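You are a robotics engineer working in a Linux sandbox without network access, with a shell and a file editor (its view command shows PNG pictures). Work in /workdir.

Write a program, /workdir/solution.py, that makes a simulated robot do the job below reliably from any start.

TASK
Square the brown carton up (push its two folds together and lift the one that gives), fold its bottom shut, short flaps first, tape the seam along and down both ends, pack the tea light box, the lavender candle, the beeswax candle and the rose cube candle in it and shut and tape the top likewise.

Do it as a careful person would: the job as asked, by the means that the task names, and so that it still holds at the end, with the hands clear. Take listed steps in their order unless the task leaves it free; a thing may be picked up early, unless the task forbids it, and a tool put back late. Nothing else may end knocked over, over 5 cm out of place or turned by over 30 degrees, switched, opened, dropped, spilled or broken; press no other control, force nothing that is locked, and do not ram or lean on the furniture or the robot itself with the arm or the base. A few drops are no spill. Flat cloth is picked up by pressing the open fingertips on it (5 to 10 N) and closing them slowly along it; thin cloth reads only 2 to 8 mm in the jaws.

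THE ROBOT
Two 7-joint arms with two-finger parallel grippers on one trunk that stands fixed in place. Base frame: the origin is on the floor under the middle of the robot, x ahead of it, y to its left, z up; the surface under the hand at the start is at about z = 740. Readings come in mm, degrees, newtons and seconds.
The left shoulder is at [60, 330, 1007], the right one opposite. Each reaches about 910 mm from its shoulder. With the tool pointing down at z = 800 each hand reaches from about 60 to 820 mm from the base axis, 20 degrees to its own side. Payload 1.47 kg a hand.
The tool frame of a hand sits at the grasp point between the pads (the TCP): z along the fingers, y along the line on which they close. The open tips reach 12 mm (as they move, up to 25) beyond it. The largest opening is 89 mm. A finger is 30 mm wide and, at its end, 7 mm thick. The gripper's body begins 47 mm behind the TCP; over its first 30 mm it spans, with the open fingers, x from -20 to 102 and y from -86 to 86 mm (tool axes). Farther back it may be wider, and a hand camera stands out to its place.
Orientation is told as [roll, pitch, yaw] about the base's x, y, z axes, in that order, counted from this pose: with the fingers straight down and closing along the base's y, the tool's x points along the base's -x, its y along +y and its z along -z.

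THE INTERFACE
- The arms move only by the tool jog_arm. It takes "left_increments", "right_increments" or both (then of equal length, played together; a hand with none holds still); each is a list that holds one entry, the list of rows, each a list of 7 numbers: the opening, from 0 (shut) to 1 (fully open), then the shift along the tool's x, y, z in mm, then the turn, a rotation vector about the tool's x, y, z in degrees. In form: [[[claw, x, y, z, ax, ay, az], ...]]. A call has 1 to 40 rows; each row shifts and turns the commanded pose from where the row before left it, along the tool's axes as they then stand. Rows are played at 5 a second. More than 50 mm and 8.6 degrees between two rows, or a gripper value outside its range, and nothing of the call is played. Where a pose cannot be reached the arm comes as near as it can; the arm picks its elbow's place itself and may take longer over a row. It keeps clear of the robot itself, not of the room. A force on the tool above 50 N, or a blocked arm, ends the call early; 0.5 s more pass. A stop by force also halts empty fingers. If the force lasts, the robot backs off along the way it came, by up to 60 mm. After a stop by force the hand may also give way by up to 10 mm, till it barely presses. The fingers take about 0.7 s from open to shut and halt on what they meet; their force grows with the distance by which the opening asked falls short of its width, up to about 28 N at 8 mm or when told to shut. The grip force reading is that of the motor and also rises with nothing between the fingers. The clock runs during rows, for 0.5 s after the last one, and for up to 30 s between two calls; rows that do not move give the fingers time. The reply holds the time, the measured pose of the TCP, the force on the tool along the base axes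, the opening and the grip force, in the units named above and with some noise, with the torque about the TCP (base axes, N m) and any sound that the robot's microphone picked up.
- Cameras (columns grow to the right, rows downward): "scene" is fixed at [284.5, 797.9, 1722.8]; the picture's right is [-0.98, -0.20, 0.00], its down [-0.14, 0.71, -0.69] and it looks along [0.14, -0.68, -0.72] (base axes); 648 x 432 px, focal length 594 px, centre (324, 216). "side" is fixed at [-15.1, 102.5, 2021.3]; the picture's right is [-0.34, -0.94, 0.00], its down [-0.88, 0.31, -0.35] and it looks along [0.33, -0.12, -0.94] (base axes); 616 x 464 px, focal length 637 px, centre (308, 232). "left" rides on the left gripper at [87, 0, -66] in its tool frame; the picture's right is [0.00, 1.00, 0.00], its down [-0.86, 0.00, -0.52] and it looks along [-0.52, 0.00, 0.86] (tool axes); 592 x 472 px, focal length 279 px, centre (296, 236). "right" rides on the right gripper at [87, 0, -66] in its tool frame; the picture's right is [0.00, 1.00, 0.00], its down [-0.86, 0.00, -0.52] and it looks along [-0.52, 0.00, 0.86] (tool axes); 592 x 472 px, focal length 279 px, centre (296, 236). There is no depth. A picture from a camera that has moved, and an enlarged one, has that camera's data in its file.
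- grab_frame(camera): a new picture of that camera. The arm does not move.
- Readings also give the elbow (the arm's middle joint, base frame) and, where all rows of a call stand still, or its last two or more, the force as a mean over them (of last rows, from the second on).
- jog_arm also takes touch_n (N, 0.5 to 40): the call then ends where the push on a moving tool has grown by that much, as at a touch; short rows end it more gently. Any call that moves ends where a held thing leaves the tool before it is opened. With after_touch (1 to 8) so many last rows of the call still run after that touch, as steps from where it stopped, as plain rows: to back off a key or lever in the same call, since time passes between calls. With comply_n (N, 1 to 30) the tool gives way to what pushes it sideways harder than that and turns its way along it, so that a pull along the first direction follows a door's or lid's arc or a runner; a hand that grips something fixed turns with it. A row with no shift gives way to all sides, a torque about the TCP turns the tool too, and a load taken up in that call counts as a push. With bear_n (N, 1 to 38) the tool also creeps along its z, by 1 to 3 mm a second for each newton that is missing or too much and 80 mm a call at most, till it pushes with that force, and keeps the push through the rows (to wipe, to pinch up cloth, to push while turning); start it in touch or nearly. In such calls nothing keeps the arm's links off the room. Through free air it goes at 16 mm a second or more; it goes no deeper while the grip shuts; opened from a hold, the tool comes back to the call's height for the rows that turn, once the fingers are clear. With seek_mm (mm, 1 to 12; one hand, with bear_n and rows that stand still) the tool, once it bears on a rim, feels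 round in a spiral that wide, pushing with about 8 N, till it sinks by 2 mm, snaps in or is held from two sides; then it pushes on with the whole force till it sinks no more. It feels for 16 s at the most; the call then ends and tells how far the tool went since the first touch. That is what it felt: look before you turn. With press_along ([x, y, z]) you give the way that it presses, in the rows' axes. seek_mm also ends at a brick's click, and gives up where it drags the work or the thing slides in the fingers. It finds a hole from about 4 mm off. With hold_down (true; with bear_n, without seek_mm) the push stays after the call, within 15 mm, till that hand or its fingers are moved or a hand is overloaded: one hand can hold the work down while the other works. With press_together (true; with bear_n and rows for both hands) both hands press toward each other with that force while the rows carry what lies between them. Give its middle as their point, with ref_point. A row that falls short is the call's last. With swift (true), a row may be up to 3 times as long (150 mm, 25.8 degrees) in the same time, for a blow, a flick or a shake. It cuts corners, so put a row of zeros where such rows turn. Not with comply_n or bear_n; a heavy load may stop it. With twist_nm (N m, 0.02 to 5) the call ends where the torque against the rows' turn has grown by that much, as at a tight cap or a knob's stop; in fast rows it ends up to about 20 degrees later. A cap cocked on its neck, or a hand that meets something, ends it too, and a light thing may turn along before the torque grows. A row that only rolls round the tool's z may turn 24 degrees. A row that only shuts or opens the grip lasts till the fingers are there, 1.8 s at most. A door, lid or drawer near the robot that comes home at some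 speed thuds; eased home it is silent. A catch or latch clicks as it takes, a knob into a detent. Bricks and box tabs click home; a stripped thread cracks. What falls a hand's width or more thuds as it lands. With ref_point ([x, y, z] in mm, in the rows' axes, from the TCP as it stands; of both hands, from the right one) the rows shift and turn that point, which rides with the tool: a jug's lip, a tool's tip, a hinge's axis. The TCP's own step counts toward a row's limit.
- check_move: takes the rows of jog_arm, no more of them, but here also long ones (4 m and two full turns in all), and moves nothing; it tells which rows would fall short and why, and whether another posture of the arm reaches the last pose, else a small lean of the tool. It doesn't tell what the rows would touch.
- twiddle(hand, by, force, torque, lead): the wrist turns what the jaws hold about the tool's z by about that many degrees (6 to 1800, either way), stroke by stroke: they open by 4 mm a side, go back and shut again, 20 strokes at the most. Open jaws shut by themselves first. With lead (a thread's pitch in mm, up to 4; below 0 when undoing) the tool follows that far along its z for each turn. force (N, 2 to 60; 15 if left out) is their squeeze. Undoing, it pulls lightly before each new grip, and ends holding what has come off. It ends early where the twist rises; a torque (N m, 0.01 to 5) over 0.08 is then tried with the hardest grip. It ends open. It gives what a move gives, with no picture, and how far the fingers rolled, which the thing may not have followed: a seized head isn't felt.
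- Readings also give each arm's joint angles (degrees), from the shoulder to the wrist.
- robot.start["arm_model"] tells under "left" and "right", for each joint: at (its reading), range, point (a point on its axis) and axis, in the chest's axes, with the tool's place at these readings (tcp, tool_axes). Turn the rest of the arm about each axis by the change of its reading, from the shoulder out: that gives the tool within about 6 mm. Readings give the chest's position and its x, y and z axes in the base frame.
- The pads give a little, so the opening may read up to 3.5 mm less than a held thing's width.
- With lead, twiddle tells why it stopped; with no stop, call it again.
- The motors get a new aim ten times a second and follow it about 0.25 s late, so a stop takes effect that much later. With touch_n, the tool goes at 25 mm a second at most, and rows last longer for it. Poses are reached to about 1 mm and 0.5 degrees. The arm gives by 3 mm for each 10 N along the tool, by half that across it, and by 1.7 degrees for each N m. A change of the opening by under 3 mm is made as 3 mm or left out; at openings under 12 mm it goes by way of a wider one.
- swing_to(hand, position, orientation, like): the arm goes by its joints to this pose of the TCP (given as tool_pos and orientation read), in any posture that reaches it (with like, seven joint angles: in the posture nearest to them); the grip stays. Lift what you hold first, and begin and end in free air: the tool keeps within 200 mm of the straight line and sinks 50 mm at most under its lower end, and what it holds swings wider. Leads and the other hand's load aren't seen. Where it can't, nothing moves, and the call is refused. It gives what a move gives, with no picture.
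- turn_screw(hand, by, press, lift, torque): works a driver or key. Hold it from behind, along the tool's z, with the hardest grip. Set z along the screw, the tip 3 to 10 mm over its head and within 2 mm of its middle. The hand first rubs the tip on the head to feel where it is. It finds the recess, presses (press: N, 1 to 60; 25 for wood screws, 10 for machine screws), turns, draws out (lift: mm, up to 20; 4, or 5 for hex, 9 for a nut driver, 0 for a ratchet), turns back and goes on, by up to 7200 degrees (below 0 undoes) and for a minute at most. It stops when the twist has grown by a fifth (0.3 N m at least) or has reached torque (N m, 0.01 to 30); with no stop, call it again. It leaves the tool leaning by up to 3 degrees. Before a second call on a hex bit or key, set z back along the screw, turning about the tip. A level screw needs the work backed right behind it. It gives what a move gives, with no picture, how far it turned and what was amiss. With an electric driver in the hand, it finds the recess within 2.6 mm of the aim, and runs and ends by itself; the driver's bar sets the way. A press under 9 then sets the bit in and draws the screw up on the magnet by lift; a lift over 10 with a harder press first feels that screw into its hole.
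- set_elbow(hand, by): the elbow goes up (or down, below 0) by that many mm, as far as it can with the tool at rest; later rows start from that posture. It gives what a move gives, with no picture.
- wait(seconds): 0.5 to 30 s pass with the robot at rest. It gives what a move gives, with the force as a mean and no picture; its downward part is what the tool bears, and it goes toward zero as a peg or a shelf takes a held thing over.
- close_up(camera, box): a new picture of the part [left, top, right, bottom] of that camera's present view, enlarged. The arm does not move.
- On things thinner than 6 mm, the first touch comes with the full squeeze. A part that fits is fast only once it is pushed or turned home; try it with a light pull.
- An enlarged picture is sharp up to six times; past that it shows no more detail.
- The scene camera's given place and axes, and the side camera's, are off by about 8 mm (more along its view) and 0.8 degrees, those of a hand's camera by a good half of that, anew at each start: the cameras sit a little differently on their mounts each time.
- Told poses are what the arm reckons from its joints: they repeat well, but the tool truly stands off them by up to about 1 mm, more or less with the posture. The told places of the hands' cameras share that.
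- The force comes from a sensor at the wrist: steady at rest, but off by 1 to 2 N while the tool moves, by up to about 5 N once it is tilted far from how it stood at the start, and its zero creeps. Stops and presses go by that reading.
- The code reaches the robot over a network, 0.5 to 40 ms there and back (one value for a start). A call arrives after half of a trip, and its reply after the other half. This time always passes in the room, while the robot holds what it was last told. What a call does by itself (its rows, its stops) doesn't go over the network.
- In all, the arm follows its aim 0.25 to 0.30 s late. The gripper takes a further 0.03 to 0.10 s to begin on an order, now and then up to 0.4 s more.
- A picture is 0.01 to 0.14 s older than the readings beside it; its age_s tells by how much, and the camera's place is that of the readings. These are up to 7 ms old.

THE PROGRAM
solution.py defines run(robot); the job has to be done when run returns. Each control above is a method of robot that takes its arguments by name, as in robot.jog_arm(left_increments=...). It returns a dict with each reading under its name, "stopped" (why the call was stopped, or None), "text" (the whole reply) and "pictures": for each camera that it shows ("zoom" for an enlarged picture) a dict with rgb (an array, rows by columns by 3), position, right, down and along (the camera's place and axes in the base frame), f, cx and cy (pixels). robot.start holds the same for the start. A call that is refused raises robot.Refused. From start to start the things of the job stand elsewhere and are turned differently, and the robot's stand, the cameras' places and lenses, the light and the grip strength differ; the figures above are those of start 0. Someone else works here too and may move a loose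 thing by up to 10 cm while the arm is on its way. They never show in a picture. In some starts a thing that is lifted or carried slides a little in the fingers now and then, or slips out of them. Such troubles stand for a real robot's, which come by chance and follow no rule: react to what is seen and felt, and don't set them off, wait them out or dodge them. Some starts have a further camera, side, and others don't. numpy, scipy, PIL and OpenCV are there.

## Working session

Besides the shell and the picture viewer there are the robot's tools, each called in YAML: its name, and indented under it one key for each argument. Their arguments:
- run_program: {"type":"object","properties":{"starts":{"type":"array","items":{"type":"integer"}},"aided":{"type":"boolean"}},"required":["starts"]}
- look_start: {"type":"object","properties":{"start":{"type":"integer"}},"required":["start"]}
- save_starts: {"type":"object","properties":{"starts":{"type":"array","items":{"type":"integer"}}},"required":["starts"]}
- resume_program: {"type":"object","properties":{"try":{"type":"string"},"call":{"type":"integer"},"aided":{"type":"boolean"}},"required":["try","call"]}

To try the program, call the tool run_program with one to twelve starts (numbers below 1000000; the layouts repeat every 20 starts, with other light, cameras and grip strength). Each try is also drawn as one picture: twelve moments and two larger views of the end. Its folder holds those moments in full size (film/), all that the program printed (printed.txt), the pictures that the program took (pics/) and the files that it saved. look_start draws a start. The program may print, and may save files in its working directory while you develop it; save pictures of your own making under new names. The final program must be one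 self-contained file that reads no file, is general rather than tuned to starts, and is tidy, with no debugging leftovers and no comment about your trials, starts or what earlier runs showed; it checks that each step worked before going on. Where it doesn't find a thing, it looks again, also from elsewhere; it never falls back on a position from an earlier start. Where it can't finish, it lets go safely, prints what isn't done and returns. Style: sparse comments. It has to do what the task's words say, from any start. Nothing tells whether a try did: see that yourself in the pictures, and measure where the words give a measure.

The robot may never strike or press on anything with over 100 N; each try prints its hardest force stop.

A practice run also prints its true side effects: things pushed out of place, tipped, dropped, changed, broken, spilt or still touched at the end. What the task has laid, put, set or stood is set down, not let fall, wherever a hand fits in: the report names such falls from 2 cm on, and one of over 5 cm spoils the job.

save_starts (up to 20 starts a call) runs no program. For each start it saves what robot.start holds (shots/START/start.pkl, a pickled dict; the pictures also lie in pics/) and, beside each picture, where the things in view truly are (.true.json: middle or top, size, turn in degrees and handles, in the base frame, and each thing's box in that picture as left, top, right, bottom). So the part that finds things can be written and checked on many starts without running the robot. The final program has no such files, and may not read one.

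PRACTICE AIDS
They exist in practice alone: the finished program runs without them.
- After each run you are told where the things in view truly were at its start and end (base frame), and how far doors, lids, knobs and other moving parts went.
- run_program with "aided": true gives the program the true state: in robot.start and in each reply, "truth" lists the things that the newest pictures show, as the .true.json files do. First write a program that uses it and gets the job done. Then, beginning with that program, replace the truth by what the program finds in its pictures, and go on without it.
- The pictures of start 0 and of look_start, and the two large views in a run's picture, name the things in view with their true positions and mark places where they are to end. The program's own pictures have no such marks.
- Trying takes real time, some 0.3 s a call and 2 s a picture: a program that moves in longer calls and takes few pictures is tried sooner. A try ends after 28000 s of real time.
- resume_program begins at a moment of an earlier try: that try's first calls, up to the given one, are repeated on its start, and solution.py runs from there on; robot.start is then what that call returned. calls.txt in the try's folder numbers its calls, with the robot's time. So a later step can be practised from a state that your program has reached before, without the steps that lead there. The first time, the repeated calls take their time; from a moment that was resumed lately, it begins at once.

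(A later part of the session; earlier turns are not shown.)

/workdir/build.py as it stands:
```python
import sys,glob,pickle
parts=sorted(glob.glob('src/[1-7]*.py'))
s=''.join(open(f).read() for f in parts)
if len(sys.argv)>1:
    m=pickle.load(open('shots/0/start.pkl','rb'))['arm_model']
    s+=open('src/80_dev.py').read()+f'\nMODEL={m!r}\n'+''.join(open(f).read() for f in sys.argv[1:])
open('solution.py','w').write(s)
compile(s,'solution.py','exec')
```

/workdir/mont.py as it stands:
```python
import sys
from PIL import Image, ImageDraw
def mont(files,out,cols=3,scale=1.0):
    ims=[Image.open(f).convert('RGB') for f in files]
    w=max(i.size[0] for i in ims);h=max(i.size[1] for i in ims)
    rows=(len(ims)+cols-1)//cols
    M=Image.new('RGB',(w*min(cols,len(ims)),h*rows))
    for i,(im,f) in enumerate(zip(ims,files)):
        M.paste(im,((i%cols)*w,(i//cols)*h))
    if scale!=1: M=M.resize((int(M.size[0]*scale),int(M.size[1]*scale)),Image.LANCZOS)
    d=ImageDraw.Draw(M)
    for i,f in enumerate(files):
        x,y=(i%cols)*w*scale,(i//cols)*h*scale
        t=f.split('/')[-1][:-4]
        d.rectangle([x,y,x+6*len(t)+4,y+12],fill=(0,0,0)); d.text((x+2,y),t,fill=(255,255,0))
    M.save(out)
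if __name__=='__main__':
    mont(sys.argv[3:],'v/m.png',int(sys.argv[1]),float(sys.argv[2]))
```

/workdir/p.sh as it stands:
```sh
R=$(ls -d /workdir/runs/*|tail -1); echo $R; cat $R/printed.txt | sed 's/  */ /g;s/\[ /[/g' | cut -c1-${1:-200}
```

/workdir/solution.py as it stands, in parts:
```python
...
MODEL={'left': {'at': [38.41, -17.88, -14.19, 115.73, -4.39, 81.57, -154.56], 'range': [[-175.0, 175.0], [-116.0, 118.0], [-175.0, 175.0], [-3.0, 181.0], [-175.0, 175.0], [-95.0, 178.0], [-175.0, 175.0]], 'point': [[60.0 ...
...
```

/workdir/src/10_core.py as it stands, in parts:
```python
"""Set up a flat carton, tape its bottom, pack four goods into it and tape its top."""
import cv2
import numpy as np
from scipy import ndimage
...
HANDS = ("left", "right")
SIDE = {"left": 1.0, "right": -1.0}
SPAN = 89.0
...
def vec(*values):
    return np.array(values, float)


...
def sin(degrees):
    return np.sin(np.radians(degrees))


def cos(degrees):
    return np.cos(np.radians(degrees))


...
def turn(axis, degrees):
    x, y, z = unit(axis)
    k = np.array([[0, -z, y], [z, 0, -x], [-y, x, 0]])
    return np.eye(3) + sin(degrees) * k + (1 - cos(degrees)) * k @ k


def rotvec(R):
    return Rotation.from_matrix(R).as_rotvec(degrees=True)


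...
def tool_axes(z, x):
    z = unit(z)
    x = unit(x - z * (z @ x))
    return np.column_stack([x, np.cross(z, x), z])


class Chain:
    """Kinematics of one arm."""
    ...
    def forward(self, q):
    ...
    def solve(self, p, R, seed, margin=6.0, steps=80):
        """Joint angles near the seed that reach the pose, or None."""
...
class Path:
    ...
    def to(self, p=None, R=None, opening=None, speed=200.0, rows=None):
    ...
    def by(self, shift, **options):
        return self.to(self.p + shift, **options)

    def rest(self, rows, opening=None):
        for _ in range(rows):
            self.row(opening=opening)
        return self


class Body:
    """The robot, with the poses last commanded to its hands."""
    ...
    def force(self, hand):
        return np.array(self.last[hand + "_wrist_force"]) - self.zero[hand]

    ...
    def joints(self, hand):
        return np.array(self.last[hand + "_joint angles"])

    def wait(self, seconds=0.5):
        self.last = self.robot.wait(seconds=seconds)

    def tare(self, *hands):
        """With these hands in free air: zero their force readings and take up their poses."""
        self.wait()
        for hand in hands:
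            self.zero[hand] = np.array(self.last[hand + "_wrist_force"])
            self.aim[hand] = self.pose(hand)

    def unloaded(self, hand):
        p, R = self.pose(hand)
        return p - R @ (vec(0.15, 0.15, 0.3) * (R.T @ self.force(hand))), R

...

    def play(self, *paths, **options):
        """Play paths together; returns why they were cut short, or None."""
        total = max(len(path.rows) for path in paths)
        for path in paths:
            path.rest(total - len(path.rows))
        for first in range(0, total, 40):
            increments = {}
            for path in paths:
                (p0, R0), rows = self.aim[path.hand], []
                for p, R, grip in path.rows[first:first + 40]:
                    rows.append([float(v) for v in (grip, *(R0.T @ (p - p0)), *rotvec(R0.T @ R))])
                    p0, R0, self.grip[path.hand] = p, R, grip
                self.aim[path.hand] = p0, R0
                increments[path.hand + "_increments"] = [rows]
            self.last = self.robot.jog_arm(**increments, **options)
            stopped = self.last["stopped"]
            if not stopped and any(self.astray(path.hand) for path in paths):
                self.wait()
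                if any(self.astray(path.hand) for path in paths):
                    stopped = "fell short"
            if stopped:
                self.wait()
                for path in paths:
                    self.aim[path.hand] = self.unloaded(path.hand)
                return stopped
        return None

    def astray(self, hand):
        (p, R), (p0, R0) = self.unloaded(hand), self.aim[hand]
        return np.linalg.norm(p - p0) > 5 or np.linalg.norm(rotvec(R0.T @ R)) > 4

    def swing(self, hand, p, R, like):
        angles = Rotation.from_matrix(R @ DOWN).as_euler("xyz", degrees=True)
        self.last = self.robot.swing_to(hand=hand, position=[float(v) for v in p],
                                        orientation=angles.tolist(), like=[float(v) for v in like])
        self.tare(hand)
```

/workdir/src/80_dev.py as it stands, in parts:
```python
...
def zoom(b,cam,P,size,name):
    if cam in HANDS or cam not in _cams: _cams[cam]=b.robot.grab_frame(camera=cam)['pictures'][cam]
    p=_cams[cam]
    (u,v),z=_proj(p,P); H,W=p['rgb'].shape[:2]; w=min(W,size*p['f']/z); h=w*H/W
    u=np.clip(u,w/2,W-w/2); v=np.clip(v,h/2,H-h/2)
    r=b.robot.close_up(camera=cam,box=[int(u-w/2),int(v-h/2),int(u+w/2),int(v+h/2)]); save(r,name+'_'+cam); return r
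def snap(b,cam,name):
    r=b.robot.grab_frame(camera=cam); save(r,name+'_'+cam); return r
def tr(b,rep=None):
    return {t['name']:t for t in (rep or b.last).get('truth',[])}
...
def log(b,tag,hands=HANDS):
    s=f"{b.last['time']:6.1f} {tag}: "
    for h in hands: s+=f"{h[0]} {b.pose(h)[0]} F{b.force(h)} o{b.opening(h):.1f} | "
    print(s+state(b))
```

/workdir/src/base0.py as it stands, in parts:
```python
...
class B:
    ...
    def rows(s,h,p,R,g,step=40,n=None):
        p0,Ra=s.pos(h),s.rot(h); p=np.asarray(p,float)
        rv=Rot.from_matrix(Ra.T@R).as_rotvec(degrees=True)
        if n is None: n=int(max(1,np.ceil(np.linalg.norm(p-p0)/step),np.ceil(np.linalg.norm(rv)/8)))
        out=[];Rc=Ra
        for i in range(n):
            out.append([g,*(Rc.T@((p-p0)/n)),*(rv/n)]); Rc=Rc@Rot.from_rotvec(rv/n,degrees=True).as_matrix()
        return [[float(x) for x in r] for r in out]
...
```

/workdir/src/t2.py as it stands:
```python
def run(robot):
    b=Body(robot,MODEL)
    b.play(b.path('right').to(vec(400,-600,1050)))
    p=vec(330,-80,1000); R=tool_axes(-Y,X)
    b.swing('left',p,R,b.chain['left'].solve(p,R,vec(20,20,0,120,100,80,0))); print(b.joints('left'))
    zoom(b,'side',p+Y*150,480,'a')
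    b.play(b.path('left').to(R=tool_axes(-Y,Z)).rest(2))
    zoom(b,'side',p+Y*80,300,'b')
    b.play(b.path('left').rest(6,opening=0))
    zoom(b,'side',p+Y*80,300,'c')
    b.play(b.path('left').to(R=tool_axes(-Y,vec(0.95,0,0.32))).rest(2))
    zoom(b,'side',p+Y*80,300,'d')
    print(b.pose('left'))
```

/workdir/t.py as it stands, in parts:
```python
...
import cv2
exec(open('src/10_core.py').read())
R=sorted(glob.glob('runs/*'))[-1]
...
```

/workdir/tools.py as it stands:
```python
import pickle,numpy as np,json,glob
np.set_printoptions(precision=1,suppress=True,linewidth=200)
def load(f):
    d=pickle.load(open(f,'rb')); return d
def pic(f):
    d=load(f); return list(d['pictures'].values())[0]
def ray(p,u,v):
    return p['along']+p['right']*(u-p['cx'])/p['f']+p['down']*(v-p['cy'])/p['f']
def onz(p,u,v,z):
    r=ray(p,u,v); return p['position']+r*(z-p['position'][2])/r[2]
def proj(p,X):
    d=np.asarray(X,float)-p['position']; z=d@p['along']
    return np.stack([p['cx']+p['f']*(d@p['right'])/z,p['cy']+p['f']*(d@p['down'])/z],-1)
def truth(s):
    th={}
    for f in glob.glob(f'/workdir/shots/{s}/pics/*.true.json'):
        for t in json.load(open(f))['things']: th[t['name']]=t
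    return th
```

View /workdir/v/m.png

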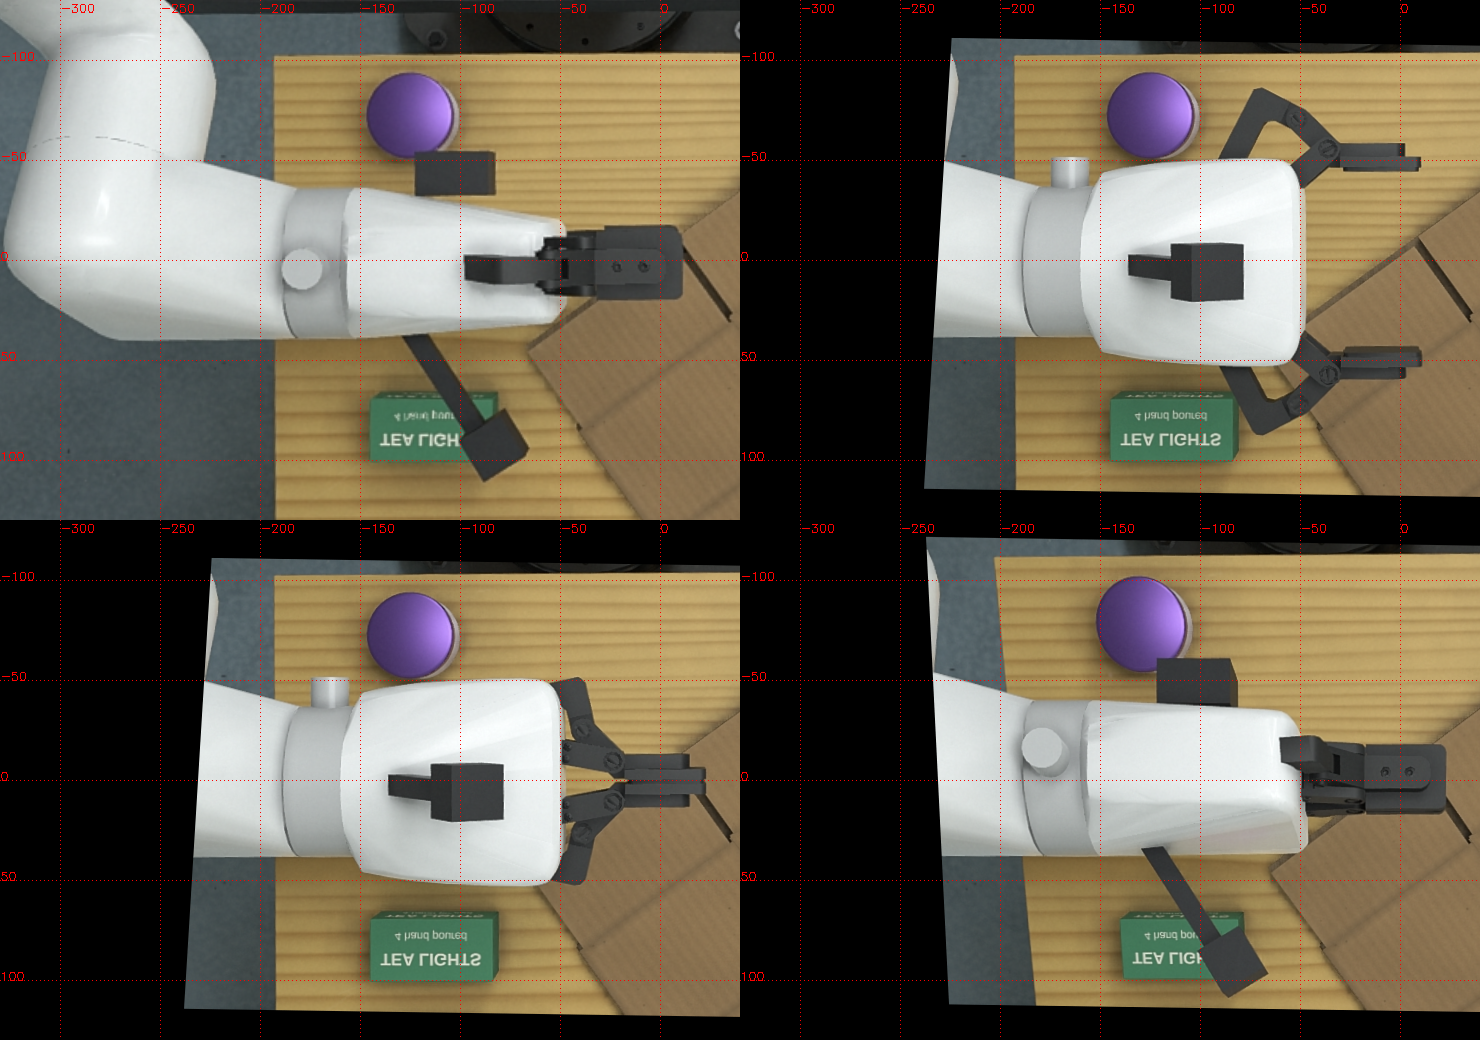

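```bash
cd /workdir
python3 - <<'EOF'
s=open('src/10_core.py').read()
i=s.index('    def play(self');j=s.index('    def astray')
s=s[:i]+'''    def play(self, *paths, **options):
        """Play paths together; returns why they were cut short, or None."""
        total = max(len(path.rows) for path in paths)
        for path in paths:
            path.rest(total - len(path.rows))
        self.played = 0
        while self.played < total:
            increments = {}
            for path in paths:
                (p0, R0), rows = self.aim[path.hand], []
                for p, R, grip in path.rows[self.played:self.played + 40]:
                    rows.append([float(v) for v in (grip, *(R0.T @ (p - p0)), *rotvec(R0.T @ R))])
                    p0, R0, self.grip[path.hand] = p, R, grip
                self.aim[path.hand] = p0, R0
                increments[path.hand + "_increments"] = [rows]
            self.last = self.robot.jog_arm(**increments, **options)
            stopped = self.last["stopped"]
            row = re.search(r"row (\\d+)", stopped or "")
            self.played += int(row.group(1)) if row else len(rows)
            if not stopped and any(self.astray(path.hand) for path in paths):
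                self.wait()
                if any(self.astray(path.hand) for path in paths):
                    stopped = "fell short"
            if stopped:
                self.wait()
                for path in paths:
                    self.aim[path.hand] = self.unloaded(path.hand)
                return stopped
        return None

    def push(self, *paths):
        """Like play, for hands that grip nothing: a contact that ends is no reason to stop."""
        while True:
            stopped = self.play(*paths)
            if not stopped or "left the tool" not in stopped:
                return stopped
            done = min(self.played, len(paths[0].rows) - 1)
            for path in paths:
                p, R, grip = path.rows[done]
                path.rows = self.path(path.hand).to(p, R, grip * SPAN, rows=3).rows + path.rows[done + 1:]

'''+s[j:]
s=s.replace('import cv2\n','import re\n\nimport cv2\n')
s=s.replace("return p - R @ (vec(0.15, 0.15, 0.3) * (R.T @ self.force(hand))), R","return p - vec(0.5, 0.7, 0.4) * self.force(hand), R")
s=s.replace("np.linalg.norm(p - p0) > 5 or np.linalg.norm(rotvec(R0.T @ R)) > 4","np.linalg.norm(p - p0) > 5 + 0.5 * np.linalg.norm(self.force(hand)) or np.linalg.norm(rotvec(R0.T @ R)) > 4 + 0.2 * np.linalg.norm(self.force(hand))")
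open('src/10_core.py','w').write(s)
EOF
cat >> src/80_dev.py <<'EOF'
import base64
_rec=[]
_play=Body.play
def _logged(self,*paths,**k):
    s=_play(self,*paths,**k)
    if s: print('   STOP',s[:110])
    elif not k:
        for p in paths:
            h=p.hand
            if len(p.rows)>2 and np.allclose(p.rows[-1][0],p.rows[-3][0]): _rec.append((h,self.aim[h],self.pose(h),self.force(h),self.last[h+'_wrist_torque'],self.joints(h)))
        pickle.dump(_rec,open('rec.pkl','wb'))
    return s
Body.play=_logged
def end(b):
    b.wait(); log(b,'END'); print(' '*1500)
EOF
cat > src/t1.py <<'EOF'
def tip(o): return np.sqrt(55**2-(o/2-9)**2)-30
def side_pose(h,P,u,tilt=0,pitch=0,d=0,O=60):
    out=-u*SIDE[h]
    R=turn(u,pitch)@tool_axes(-out*sin(tilt)-Z*cos(tilt),out*cos(tilt)-Z*sin(tilt))
    return P-R@vec(-15,0,tip(O)-d),R
def run(robot):
    b=Body(robot,MODEL); T=tr(b)
    c=T['brown carton']; u=vec(cos(c['yaw']),sin(c['yaw']),0); C=vec(*c['centre'][:2],740)
    O=60
    pose=lambda h,P,tilt,d=0: side_pose(h,P,u,tilt,0,d)
    L=C-95*u; Rf=C+225*u
    for h,P in (('left',L),('right',Rf)):
        p,R=pose(h,P+Z*260,0)
        q=b.chain[h].solve(p,R,vec(20,0,0,100,0,70,120))
        b.swing(h,p,R,q)
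    b.play(*[b.path(h).to(*pose(h,P+Z*25,0),opening=O).rest(3) for h,P in (('left',L-8*u),('right',Rf+8*u))])
    b.tare(*HANDS); log(b,'above')
    H=C+95*u+Z*3.5
    def at(th,dl):
        tl=np.clip(4+(th-55)*0.7,4,28)
        d=7+np.clip((th-50)*0.4,0,14)
        sh=u*np.clip((th-20)*1.0,0,50)
        return pose('left',L+sh+u*(dl-3.5*sin(th))+Z*(1.5+30*sin(tl)),tl),pose('right',H+sh+130*(u*cos(th)+Z*sin(th))+u*(3.5*sin(th)-dl),0,d)
    def sweep(t0,t1,d0,d1,n=8):
        pl,pr=b.path('left'),b.path('right')
        for th,dl in zip(np.linspace(t0,t1,n+1)[1:],np.linspace(d0,d1,n+1)[1:]):
            l,r=at(th,dl); pl.row(*l); pr.row(*r)
        s=b.push(pl.rest(2),pr); log(b,f'th {t1} {d1:.1f} {s}')
    l,r=at(2,-2); b.play(b.path('left').to(*l,speed=30).rest(2),b.path('right').to(*r,speed=30))
    th0,d0,off=2,-2,0
    for th,F in [(2,28),(8,26),(14,18),(22,10),(32,6),(45,3.5),(60,2),(75,1),(93,0.5)]:
        d1=0.72*F+off
        sweep(th0,th,d0,d1); th0,d0=th,d1
    M=C+50*u+Z*68.5
    O=76
    def hold(h,M,pitch,gap): return side_pose(h,M-u*SIDE[h]*(98.5+gap),u,22,pitch,0,O)
    b.push(b.path('left').by(-u*12).to(*hold('left',M,45,12),opening=O).to(*hold('left',M,45,1),speed=20).rest(2)); log(b,'left set')
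    b.push(b.path('right').to(*hold('right',M,45,1),opening=O,speed=30).rest(2)); log(b,'right set')
    b.push(*[b.path(h).to(*hold(h,M,45,-5),speed=10).rest(2) for h in HANDS]); log(b,'pressed')
    snap(b,'side','pressed')
    b.push(*[b.path(h).to(*hold(h,M+Z*80,45,-5),speed=60).rest(2) for h in HANDS]); log(b,'lifted')
    P=[b.path(h) for h in HANDS]
    for a in np.linspace(45,-45,19)[1:]:
        for p in P: p.row(*hold(p.hand,M+Z*80,a,-5))
    b.push(P[0].rest(2),P[1]); log(b,'turned'); print(b.joints('left'),b.joints('right'))
    M2=M+Z*(117-68.5)
    b.push(*[b.path(h).to(*hold(h,M2,-45,-5),speed=30).rest(2) for h in HANDS]); log(b,'down')
    b.push(*[b.path(h).to(*hold(h,M2-Z*2,-45,-5),speed=30).rest(2) for h in HANDS]); log(b,'down')
    snap(b,'side','down')
    b.push(*[b.path(h).to(*hold(h,M2-Z*2,-45,30),speed=20).rest(2) for h in HANDS]); log(b,'free')
    b.push(*[b.path(h).to(*hold(h,M2+Z*120,0,90)).rest(2) for h in HANDS]); log(b,'away')
    zoom(b,'side',M2,450,'stand')
    b.wait(10); log(b,'10s'); print(b.last['truth'])
    end(b)
EOF
python3 build.py src/t1.py
```

```text
(no output)
```

run_program:
  starts: [4]
  aided: true

```text
start 4: the program ran to its end; ended at 78 s after 33 calls; force stops 2, the hardest at 65 N; side effects: none; picture: runs/009_start4/film.png
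truly, at the start (base frame, mm): brown carton middle [482.0, -59.0, 742.0], turned -95.0 degrees; tea light box middle [532.0, 170.0, 758.0], turned 4.0 degrees; brown carton inside top [437.0, -55.0, 808.0], turned -95.0 degrees; lavender candle middle [429.0, 107.0, 760.0], turned -58.0 degrees; beeswax candle middle [690.0, 51.0, 757.0], turned 45.0 degrees; rose cube candle middle [627.0, 178.0, 758.0], turned -107.0 degrees; brown carton back wall middle [471.0, -188.0, 750.0], turned to 178.0 degrees (shut 90.0, open 0.0); brown carton back bottom flap middle [387.0, -181.0, 750.0], turned to 0.0 degrees (shut 90.0, open 0.0); brown carton front bottom flap middle [398.0, -52.0, 742.0], turned to 0.0 degrees (shut 90.0, open 0.0); brown carton left wall middle [484.0, -29.0, 748.0], turned to 2.0 degrees (shut 90.0, open 0.0); brown carton left bottom flap middle [404.0, -22.0, 748.0], turned to 0.0 degrees (shut 90.0, open 0.0); brown carton back top flap middle [555.0, -195.0, 750.0], turned to 0.0 degrees (shut 90.0, open 0.0); brown carton front top flap middle [565.0, -66.0, 742.0], turned to 0.0 degrees (shut 90.0, open 0.0); brown carton left top flap middle [564.0, -35.0, 748.0], turned to 0.0 degrees (shut 90.0, open 0.0); red tape gun middle [557.0, -381.0, 769.0], turned -5.0 degrees
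truly, at the end (base frame, mm): brown carton middle [490.0, -61.0, 742.0], turned -96.0 degrees; tea light box middle [532.0, 170.0, 758.0], turned 4.0 degrees; brown carton inside top [446.0, -57.0, 808.0], turned -96.0 degrees; lavender candle middle [429.0, 107.0, 760.0], turned -58.0 degrees; beeswax candle middle [690.0, 51.0, 757.0], turned 45.0 degrees; rose cube candle middle [627.0, 178.0, 758.0], turned -107.0 degrees; red tape gun middle [557.0, -381.0, 769.0], turned -5.0 degrees; brown carton right wall middle [474.0, -220.0, 744.0], turned to 2.0 degrees (shut 90.0, open 0.0); brown carton back wall middle [477.0, -190.0, 750.0], turned to 178.0 degrees (shut 90.0, open 0.0); brown carton left wall middle [493.0, -31.0, 748.0], turned to 2.0 degrees (shut 90.0, open 0.0); brown carton right bottom flap middle [395.0, -212.0, 744.0], turned to 0.1 degrees (shut 90.0, open 0.0); brown carton right top flap middle [554.0, -228.0, 744.0], turned to 0.3 degrees (shut 90.0, open 0.0); brown carton back bottom flap middle [394.0, -182.0, 750.0], turned to 0.3 degrees (shut 90.0, open 0.0); brown carton left bottom flap middle [413.0, -23.0, 748.0], turned to 0.2 degrees (shut 90.0, open 0.0); brown carton back top flap middle [561.0, -198.0, 750.0], turned to -0.1 degrees (shut 90.0, open 0.0); brown carton left top flap middle [573.0, -39.0, 748.0], turned to -0.4 degrees (shut 90.0, open 0.0)
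truly, parts that move: brown carton back wall turns from 90 (shut) to 0 (open) degrees: 178 at the start, 178 to 178 on the way, 178 at the end; brown carton back bottom flap turns from 90 (shut) to 0 (open) degrees: 0 at the start, 0 to 0.3 on the way, 0.3 at the end; brown carton front bottom flap turns from 90 (shut) to 0 (open) degrees: 0 at the start, 0 to 0.1 on the way, 0 at the end; brown carton left wall turns from 90 (shut) to 0 (open) degrees: 2 at the start, 2 to 2 on the way, 2 at the end; brown carton left bottom flap turns from 90 (shut) to 0 (open) degrees: 0 at the start, 0 to 0.2 on the way, 0.2 at the end; brown carton back top flap turns from 90 (shut) to 0 (open) degrees: 0 at the start, -0.1 to 0 on the way, -0.1 at the end; brown carton front top flap turns from 90 (shut) to 0 (open) degrees: 0 at the start, 0 to 0.6 on the way, 0.6 at the end; brown carton left top flap turns from 90 (shut) to 0 (open) degrees: 0 at the start, -0.4 to 0 on the way, -0.4 at the end
shut_open': [90.0, 0.0]}, {'name': 'brown carton left top flap', 'centre': [573.0, -39.0, 748.0], 'handles': [[597.0, -41.0, 748.0]], 'moves': 'turns', 'axis': [0.1, 0.99, -0.03], 'pivot': [540.0, -35.0, 748.0], 'now': -0.4, 'shut_open': [90.0, 0.0]}, {'name': 'brown carton front bottom flap', 'centre': [407.0, -53.0, 742.0], 'handles': [[385.0, -20.0, 742.0]], 'moves': 'turns', 'axis': [0.1, 1.0, 0.0], 'pivot': [440.0, -56.0, 742.0], 'now': 0.0, 'shut_open': [90.0, 0.0]}, {'name': 'brown carton front top flap', 'centre': [574.0, -69.0, 742.0], 'handles': [[598.0, -71.0, 742.0]], 'moves': 'turns', 'axis': [-0.1, -1.0, 0.0], 'pivot': [541.0, -66.0, 742.0], 'now': 0.6, 'shut_open': [90.0, 0.0]}, {'name': 'yellow wax sponge', 'centre': [460.0, -511.0, 747.0], 'size': [120.0, 50.0, 14.0], 'yaw':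 0.0, 'tilt': 0, 'foot_top_z': [740.0, 754.0]}]
  77.6 END: l [497.4 101.5 987.1] F[-1.2  0.5 -1.3] o76.0 | r [ 460.3 -318.4  988.8] F[ 0.3 -0.1 -0.2] o76.0 | C[490, -61, 742] y-96 t0 Bw=178 Lw=2
```

```bash
cd /workdir; sh p.sh | grep -v name; R=$(ls -d runs/*|tail -1); tail -1 $R/calls.txt; python3 mont.py 3 0.9 $R/d0*.png
```

```text
/workdir/runs/009_start4
 17.0 above: l [491. 58.4 785.9] F[0. 0. 0.] o60.0 | r [460.8 -307.2 786. ] F[0. 0. 0.] o60.0 | C[482, -59, 742] y-95 t0 Bw=178 Lw=2 
 21.3 th 2 20.2 None: l [495.4 52.9 762.8] F[0.2 30.3 8.3] o60.8 | r [460.5 -296.1 762.2] F[-3.1 -33.2 4.1] o60.4 | C[484, -57, 742] y-95 t0 Bw=178 Lw=2 
 23.9 th 8 18.7 None: l [495.6 53.3 762.8] F[0.8 29.3 7.9] o60.8 | r [461. -295.4 774.2] F[-2.4 -30.8 0.6] o60.4 | C[484, -57, 745] y-95 t2 Bw=178 Lw=2 
 26.4 th 14 13.0 None: l [495.6 53.9 762.8] F[1.7 20.1 4.6] o60.8 | r [461.8 -293.7 788.7] F[-1.2 -22.2 1.2] o60.4 | C[484, -56, 750] y-95 t5 Bw=178 Lw=2 
 29.0 th 22 7.2 None: l [495.2 54.6 762.9] F[1.7 15.4 2.7] o60.4 | r [461.9 -291.6 806.8] F[-0.3 -13.5 1.3] o60.4 | C[484, -55, 755] y-95 t8 Bw=178 Lw=2 
 31.5 th 32 4.3 None: l [494.1 49. 762.8] F[1.9 15.8 3.5] o60.4 | r [461.7 -293.4 827.3] F[-0.6 -13. 2.1] o60.4 | C[483, -60, 761] y-95 t12 Bw=178 Lw=2 
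 34.1 th 45 2.5 None: l [494. 42.9 762.5] F[1.3 22.6 5.2] o60.4 | r [462. -293.9 851.4] F[-0.6 -18.8 5.1] o60.4 | C[483, -65, 768] y-95 t16 Bw=178 Lw=2 
 36.6 th 60 1.4 None: l [495.5 40.8 762. ] F[0.6 36.5 6.3] o61.6 | r [463.8 -289.7 871.3] F[-2.6 -31.8 11.2] o60.8 | C[485, -66, 774] y-95 t20 Bw=178 Lw=2 
 STOP stopped in row 8 (right hand): the force on the tool passed its limit at 55 N (the readings are from after the
 39.6 th 75 0.7 stopped in row 8 (right hand): the force on the tool passed its limit at 55 N (the readings are from after the stop); the commanded pose is now the measured one: l [497. 44.1 763.8] F[
 STOP stopped in row 3 (right hand): the force on the tool passed its limit at 65 N (the readings are from after the
 41.5 th 93 0.4 stopped in row 3 (right hand): the force on the tool passed its limit at 65 N (the readings are from after the stop); the commanded pose is now the measured one: l [499.7 46.9 764.3] F
 44.5 left set: l [480.4 12.4 815.4] F[-1.7 2.1 0.5] o76.0 | r [468.1 -285.1 881.4] F[0.3 0.2 0. ] o60.0 | C[490, -61, 742] y-96 t0 Bw=178 Lw=2 
 48.7 right set: l [480.4 12.4 815.4] F[-1.7 2.1 0.6] o76.0 | r [459.6 -228.4 816.3] F[0.4 0.3 0.4] o76.0 | C[490, -61, 742] y-96 t0 Bw=178 Lw=2 
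 50.5 pressed: l [479.9 6.8 815.5] F[-1.7 2.2 0.8] o76.0 | r [461.1 -222.8 816.4] F[0.4 0.2 0.5] o76.0 | C[490, -61, 742] y-96 t0 Bw=178 Lw=2 
 53.0 lifted: l [480.2 7.3 895.5] F[-1.8 2.1 0.7] o76.0 | r [460.8 -222.8 896.6] F[0.3 0.1 0.3] o76.0 | C[490, -61, 742] y-96 t0 Bw=178 Lw=2 
 57.6 turned: l [494.8 6.2 896. ] F[-1.8 -0.3 -3.7] o76.0 | r [475. -223.8 897. ] F[0. -0.5 0. ] o76.0 | C[490, -61, 742] y-96 t0 Bw=178 Lw=2 
[-1.3 51.5 37.7 70.5 10.9 95. 124.3] [19.8 30.7 -25.1 95.4 33.6 102.8 90.1]
 59.7 down: l [494.4 5.4 864.6] F[-1.7 -0.2 -3.7] o76.0 | r [475.4 -224.1 865.6] F[0.1 -0.6 0. ] o76.0 | C[490, -61, 742] y-96 t0 Bw=178 Lw=2 
 60.9 down: l [494.8 5.8 862.6] F[-1.9 -0.2 -3.9] o76.0 | r [475.2 -224. 863.5] F[0.2 -0.3 0.2] o76.0 | C[490, -61, 742] y-96 t0 Bw=178 Lw=2 
 63.8 free: l [498.5 40.2 862.7] F[-1.9 -0.2 -4. ] o76.0 | r [473. -259. 864.1] F[0.4 -0.3 -0.2] o76.0 | C[490, -61, 742] y-96 t0 Bw=178 Lw=2 
 65.9 away: l [497.4 101.6 987.1] F[-1.2 0.5 -1.4] o76.0 | r [460.2 -318.4 988.9] F[0.3 -0.2 -0.1] o76.0 | C[490, -61, 742] y-96 t0 Bw=178 Lw=2 
 76.6 10s: l [497.4 101.4 987.1] F[-1. 0.4 -1.6] o76.0 | r [460.3 -318.4 988.8] F[0.4 -0.1 -0.1] o76.0 | C[490, -61, 742] y-96 t0 Bw=178 Lw=2 
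 77.6 END: l [497.4 101.5 987.1] F[-1.2 0.5 -1.3] o76.0 | r [460.3 -318.4 988.8] F[0.3 -0.1 -0.2] o76.0 | C[490, -61, 742] y-96 t0 Bw=178 Lw=2 
 
33 77.6 s wait
```

View /workdir/v/m.png

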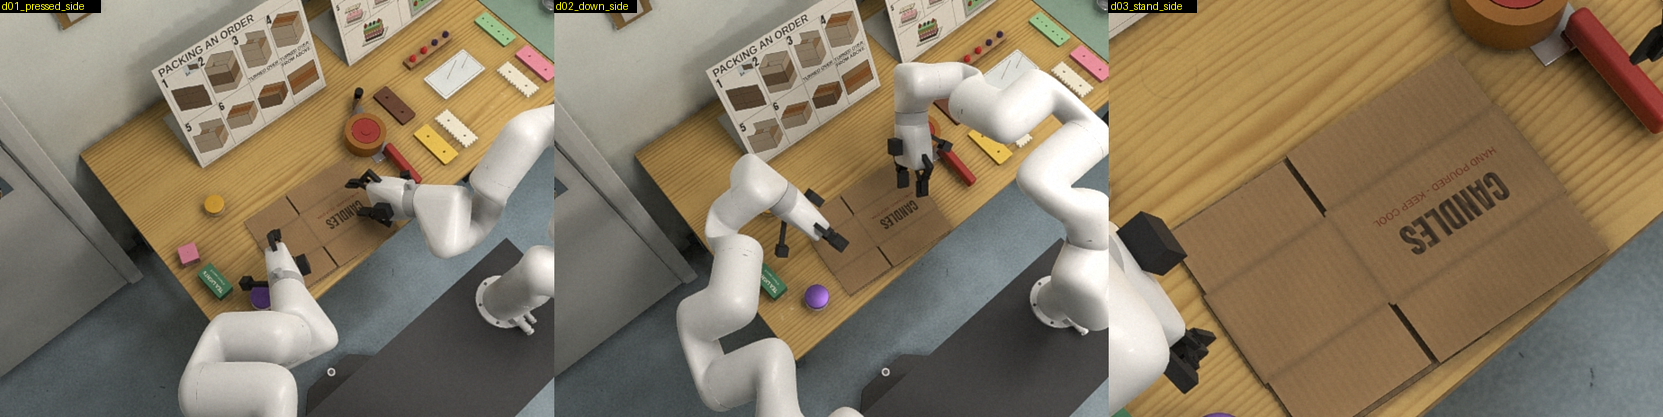

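```bash
cd /workdir; cat > fitk.py <<'EOF'
import sys
exec(open('src/10_core.py').read())
from tools import *
from scipy.optimize import nnls
d=load('shots/0/start.pkl');ch={h:Chain(d['arm_model'][h],np.array(d['chest position'])) for h in HANDS}
A=[];B=[]
for f in sys.argv[1:]:
  for h,(pa,Ra),(pm,Rm),F,T,q in load(f):
    if np.linalg.norm(F)<6: continue
    p,R,pts,ax=ch[h].forward(q)
    J=np.vstack([np.cross(ax,p-pts).T/1000,ax.T])
    tau=J.T@np.r_[F,T]
    e=np.r_[(pm-pa),rotvec(Rm@Ra.T)*4]
    A.append(J*np.radians(tau)*np.r_[[1000]*3,[57.3*4]*3][:,None]);B.append(e)
k,_=nnls(np.vstack(A),np.concatenate(B));print('deg/Nm',np.round(k*1000)/1000,list(np.round(k,3)))
for a,b in list(zip(A,B))[:14]: print(b,a@k-b)
EOF
python3 fitk.py runs/009_start4/rec.pkl
```

```text
deg/Nm [0.  0.1 0.1 0.  0.3 0.4 1.5] [np.float64(0.04), np.float64(0.137), np.float64(0.112), np.float64(0.0), np.float64(0.272), np.float64(0.406), np.float64(1.478)]
[ 5.4 20.9 -0.5  6.3  2.7  0.2] [ 0.9  0.2 -1.1  0.4 -0.7  0.3]
[ -2.3 -18.1   0.3  -3.5   0.7  -2.4] [ 1.   1.9 -1.8  1.   1.7  0.7]
[ 5.5 19.5 -0.5  5.9  2.7  0.2] [ 0.9  1.  -1.1  0.5 -0.9  0.5]
[ -1.8 -16.7  -1.2  -4.3   0.8  -2. ] [-0.4  1.6 -1.3  1.8  2.4 -0. ]
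[ 4.9 14.  -0.5  4.2  2.4  0.2] [-0.2  0.3 -0.7  0.1 -1.5  0.3]
[ -0.7 -11.5  -0.1  -2.8   0.7  -2. ] [-0.4  0.8 -1.3  1.   1.2  0.4]
[ 4.2 10.5 -0.4  3.4  1.7 -0.1] [-0.3  0.5 -0.7 -0.1 -1.1  0.4]
[-0.3 -6.8  0.8 -1.6  0.1 -1.6] [ 0.   0.4 -1.3  0.5  0.7  0.5]
[ 3.7 11.4 -0.5  3.4  1.7  0.7] [ 0.5 -0.  -0.4 -0.  -1.1  0.3]
[-0.3 -5.5  1.1 -1.2  0.1 -1.2] [ 0.  -0.6 -1.3  0.1  0.6  0.6]
[ 4.5 15.9 -0.8  4.6  2.   0.3] [ 0.8  0.1 -0.8  0.4 -0.7  0.2]
[-0.2 -8.9  2.1 -1.6  0.1 -1.6] [ 0.5  0.1 -1.4  0.  -0.   1. ]
[ 7.  25.9 -2.1 10.1  0.7  0.6] [ 0.8 -0.3 -2.1 -2.1  1.9  1.2]
[  0.7 -14.9   5.4  -2.8   0.3  -1.2] [ 0.  -0.2 -3.2 -0.2 -0.4  1. ]
```

```bash
cd /workdir; python3 - <<'EOF'
s=open('src/t1.py').read()
i=s.index('    H=C+95*u+Z*3.5')
s=s[:i]+'''    def edge(h):
        p,R=b.pose(h); return p+R@vec(-15,0,tip(O))
    for zl,tl,zr,trr in [(3,4,8.5,8),(3,4,7,8),(3,4,10,8),(3,4,6,8),(3,4,8.5,3),(3,4,8.5,16),(1,0,8.5,8),(4.5,4,8.5,8),(4.5,7,8.5,8),(6,8,8.5,8),(4.5,7,1,0),(6,8,1,0)]:
        c=tr(b)['brown carton']; u=vec(cos(c['yaw']),sin(c['yaw']),0); C=vec(*c['centre'][:2],740); L=C-95*u; Rf=C+225*u
        b.push(b.path('left').to(*pose('left',L-2*u+Z*zl,tl),speed=20).rest(3),b.path('right').to(*pose('right',Rf+2*u+Z*zr,trr),speed=20).rest(3))
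        s=6
        b.push(b.path('left').by(u*s,rows=4).rest(2),b.path('right').by(-u*s,rows=4))
        zs=edge('left')[2]-740,edge('right')[2]-740; D=(edge('right')-edge('left'))@u
        b.push(b.path('right').by(Z*7,rows=4).rest(2))
        for i in range(11):
            a=tr(b)['brown carton left wall']['now']
            if a>3: break
            b.push(b.path('left').by(u*2.2,rows=2).rest(2),b.path('right').by(-u*2.2,rows=2)); s+=2.2
        print('trial',zl,tl,zr,trr,'z',np.array(zs),'D %.1f'%D,'angle',a,'F %.1f'%(b.force('right')@u))
        b.push(b.path('right').by(-Z*7,rows=4).rest(2))
        b.push(b.path('left').by(-u*(s+2),rows=16).rest(2),b.path('right').by(u*(s+2),rows=16))
        b.tare(*HANDS)
    end(b)
'''
open('src/t2.py','w').write(s)
EOF
python3 build.py src/t2.py
```

```text
(no output)
```

run_program:
  starts: [4]
  aided: true

```text
start 4: the program ran to its end; ended at 238 s after 138 calls; force stops 0; side effects: none; picture: runs/010_start4/film.png
truly, at the start (base frame, mm): brown carton middle [482.0, -59.0, 742.0], turned -95.0 degrees; tea light box middle [532.0, 170.0, 758.0], turned 4.0 degrees; brown carton inside top [437.0, -55.0, 808.0], turned -95.0 degrees; lavender candle middle [429.0, 107.0, 760.0], turned -58.0 degrees; beeswax candle middle [690.0, 51.0, 757.0], turned 45.0 degrees; rose cube candle middle [627.0, 178.0, 758.0], turned -107.0 degrees; brown carton back wall middle [471.0, -188.0, 750.0], turned to 178.0 degrees (shut 90.0, open 0.0); brown carton back bottom flap middle [387.0, -181.0, 750.0], turned to 0.0 degrees (shut 90.0, open 0.0); brown carton front bottom flap middle [398.0, -52.0, 742.0], turned to 0.0 degrees (shut 90.0, open 0.0); brown carton left wall middle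 [484.0, -29.0, 748.0], turned to 2.0 degrees (shut 90.0, open 0.0); brown carton left bottom flap middle [404.0, -22.0, 748.0], turned to 0.0 degrees (shut 90.0, open 0.0); brown carton back top flap middle [555.0, -195.0, 750.0], turned to 0.0 degrees (shut 90.0, open 0.0); brown carton front top flap middle [565.0, -66.0, 742.0], turned to 0.0 degrees (shut 90.0, open 0.0); brown carton left top flap middle [564.0, -35.0, 748.0], turned to 0.0 degrees (shut 90.0, open 0.0); red tape gun middle [557.0, -381.0, 769.0], turned -5.0 degrees
truly, at the end (base frame, mm): brown carton middle [481.0, -60.0, 742.0], turned -95.0 degrees; tea light box middle [532.0, 170.0, 758.0], turned 4.0 degrees; brown carton inside top [436.0, -56.0, 808.0], turned -95.0 degrees; lavender candle middle [429.0, 107.0, 760.0], turned -58.0 degrees; beeswax candle middle [690.0, 51.0, 757.0], turned 45.0 degrees; rose cube candle middle [627.0, 178.0, 758.0], turned -107.0 degrees; brown carton right wall middle [466.0, -220.0, 744.0], turned to 2.0 degrees (shut 90.0, open 0.0); brown carton left wall middle [483.0, -30.0, 748.0], turned to 2.0 degrees (shut 90.0, open 0.0); brown carton back wall middle [469.0, -190.0, 750.0], turned to 178.0 degrees (shut 90.0, open 0.0); brown carton right bottom flap middle [387.0, -213.0, 744.0], turned to -0.0 degrees (shut 90.0, open 0.0); brown carton right top flap middle [546.0, -227.0, 744.0], turned to -0.0 degrees (shut 90.0, open 0.0); brown carton left bottom flap middle [404.0, -23.0, 748.0], turned to 0.0 degrees (shut 90.0, open 0.0); brown carton left top flap middle [563.0, -37.0, 748.0], turned to 0.0 degrees (shut 90.0, open 0.0); brown carton back bottom flap middle [386.0, -182.0, 750.0], turned to 0.0 degrees (shut 90.0, open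 0.0); brown carton back top flap middle [553.0, -197.0, 750.0], turned to 0.0 degrees (shut 90.0, open 0.0); brown carton front bottom flap middle [397.0, -53.0, 742.0], turned to 0.0 degrees (shut 90.0, open 0.0)
truly, parts that move: brown carton back wall turns from 90 (shut) to 0 (open) degrees: 178 at the start, 174.9 to 178 on the way, 178 at the end; brown carton back bottom flap turns from 90 (shut) to 0 (open) degrees: 0 at the start, 0 to 0 on the way, 0 at the end; brown carton front bottom flap turns from 90 (shut) to 0 (open) degrees: 0 at the start, 0 to 0 on the way, 0 at the end; brown carton left wall turns from 90 (shut) to 0 (open) degrees: 2 at the start, 2 to 5.1 on the way, 2 at the end; brown carton left bottom flap turns from 90 (shut) to 0 (open) degrees: 0 at the start, 0 to 0 on the way, 0 at the end; brown carton back top flap turns from 90 (shut) to 0 (open) degrees: 0 at the start, 0 to 0 on the way, 0 at the end; brown carton front top flap turns from 90 (shut) to 0 (open) degrees: 0 at the start, 0 to 0 on the way, 0 at the end; brown carton left top flap turns from 90 (shut) to 0 (open) degrees: 0 at the start, 0 to 0 on the way, 0 at the end
 [2.6 9.7] D 320.0 angle 4.8 F 14.0
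trial 3 4 6 8 z [2.9 5.5] D 320.1 angle 4.6 F 34.2
   STOP stopped in row 15 (left hand): the held thing left the tool; the commanded pose is now the measured one
trial 3 4 8.5 3 z [2.6 8.4] D 320.4 angle 4.7 F 14.2
trial 3 4 8.5 16 z [2.8 8.7] D 319.9 angle 5.1 F 12.5
trial 1 0 8.5 8 z [0.8 8.7] D 320.1 angle 4.7 F 14.4
trial 4.5 4 8.5 8 z [4.1 8.2] D 320.0 angle 4.9 F 16.4
trial 4.5 7 8.5 8 z [4.3 8.7] D 319.8 angle 4.3 F 20.2
trial 6 8 8.5 8 z [5.6 7.8] D 320.1 angle 4.8 F 20.2
trial 4.5 7 1 0 z [3.8 0.4] D 319.9 angle 2.1 F 45.2
   STOP stopped in row 16 (left hand): the held thing left the tool; the commanded pose is now the measured one
trial 6 8 1 0 z [6.3 1.8] D 320.3 angle 2.0 F 46.4
   STOP stopped in row 17 (left hand): the held thing left the tool; the commanded pose is now the measured one
 238.1 END: l [490.5  56.4 765.1] F[ 0.3 -0.2  0.1] o60.0 | r [ 458.6 -303.6  761.6] F[ 0.  -0.1  0. ] o60.0 | C[481, -60, 742] y-95 t0 Bw=178 Lw=2
```

```bash
cd /workdir; sh p.sh | grep -v name
```

```text
/workdir/runs/010_start4
 17.0 above: l [491.6 58.6 785.6] F[0. 0. 0.] o60.0 | r [460.8 -307.2 785.9] F[0. 0. 0.] o60.0 | C[482, -59, 742] y-95 t0 Bw=178 Lw=2 
trial 3 4 8.5 8 z [3. 7.9] D 319.9 angle 5.0 F 14.4
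trial 3 4 7 8 z [2.5 7.6] D 320.2 angle 4.7 F 12.7
trial 3 4 10 8 z [2.6 9.7] D 320.0 angle 4.8 F 14.0
trial 3 4 6 8 z [2.9 5.5] D 320.1 angle 4.6 F 34.2
 STOP stopped in row 15 (left hand): the held thing left the tool; the commanded pose is now the measured one
trial 3 4 8.5 3 z [2.6 8.4] D 320.4 angle 4.7 F 14.2
trial 3 4 8.5 16 z [2.8 8.7] D 319.9 angle 5.1 F 12.5
trial 1 0 8.5 8 z [0.8 8.7] D 320.1 angle 4.7 F 14.4
trial 4.5 4 8.5 8 z [4.1 8.2] D 320.0 angle 4.9 F 16.4
trial 4.5 7 8.5 8 z [4.3 8.7] D 319.8 angle 4.3 F 20.2
trial 6 8 8.5 8 z [5.6 7.8] D 320.1 angle 4.8 F 20.2
trial 4.5 7 1 0 z [3.8 0.4] D 319.9 angle 2.1 F 45.2
 STOP stopped in row 16 (left hand): the held thing left the tool; the commanded pose is now the measured one
trial 6 8 1 0 z [6.3 1.8] D 320.3 angle 2.0 F 46.4
 STOP stopped in row 17 (left hand): the held thing left the tool; the commanded pose is now the measured one
 238.1 END: l [490.5 56.4 765.1] F[0.3 -0.2 0.1] o60.0 | r [458.6 -303.6 761.6] F[0. -0.1 0. ] o60.0 | C[481, -60, 742] y-95 t0 Bw=178 Lw=2 
 
```

```bash
cd /workdir
python3 - <<'EOF'
s=open('src/t1.py').read()
i=s.index('    def at(th,dl)');j=s.index('    M=C+50*u')
s=s[:i]+'''    def at(th,dl,d):
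        tl=np.clip((th-55)*0.7,0,28)
        sh=u*np.clip((th-40)*1.5,0,50)
        return pose('left',L+sh+u*(dl-3.5*sin(th))+Z*(1.5+30*sin(tl)),tl),pose('right',H+sh+130*(u*cos(th)+Z*sin(th))+u*((3.5*sin(th) if d>0 else 0)-dl),6,d)
    def sweep(a0,a1,n=8):
        pl,pr=b.path('left'),b.path('right')
        for a in np.linspace(a0,a1,n+1)[1:]:
            l,r=at(*a); pl.row(*l); pr.row(*r)
        s=b.push(pl.rest(2),pr); log(b,f'th {a1[0]} D={np.linalg.norm(edge("right")-edge("left")):.1f}')
    def edge(h):
        p,R=b.pose(h); return p+R@vec(-15,0,tip(O))
    a0=(2,-2,-0.7)
    l,r=at(*a0); b.play(b.path('left').to(*l,speed=30).rest(2),b.path('right').to(*r,speed=30))
    for th,F,d in [(2,22,-0.7),(8,22,-0.7),(14,16,-0.7),(22,10,-0.5),(32,7,-0.3),(40,5,0)]:
        a1=(th,0.72*F,d); sweep(a0,a1); a0=a1
    a1=(40,0,0); sweep(a0,a1,3)
    a0=(33,-1,10); l,r=at(*a0)
    b.push(b.path('left').to(*l),b.path('right').by(u*6-Z*3).to(*r).rest(3)); log(b,'regrip')
    for th,F,d in [(45,3.5,12),(60,2,15),(75,1,18),(93,0.5,20)]:
        a1=(th,0.72*F,d); sweep(a0,a1); a0=a1
'''+s[j:]
open('src/t1.py','w').write(s)
EOF
python3 build.py src/t1.py
```

```text
(no output)
```

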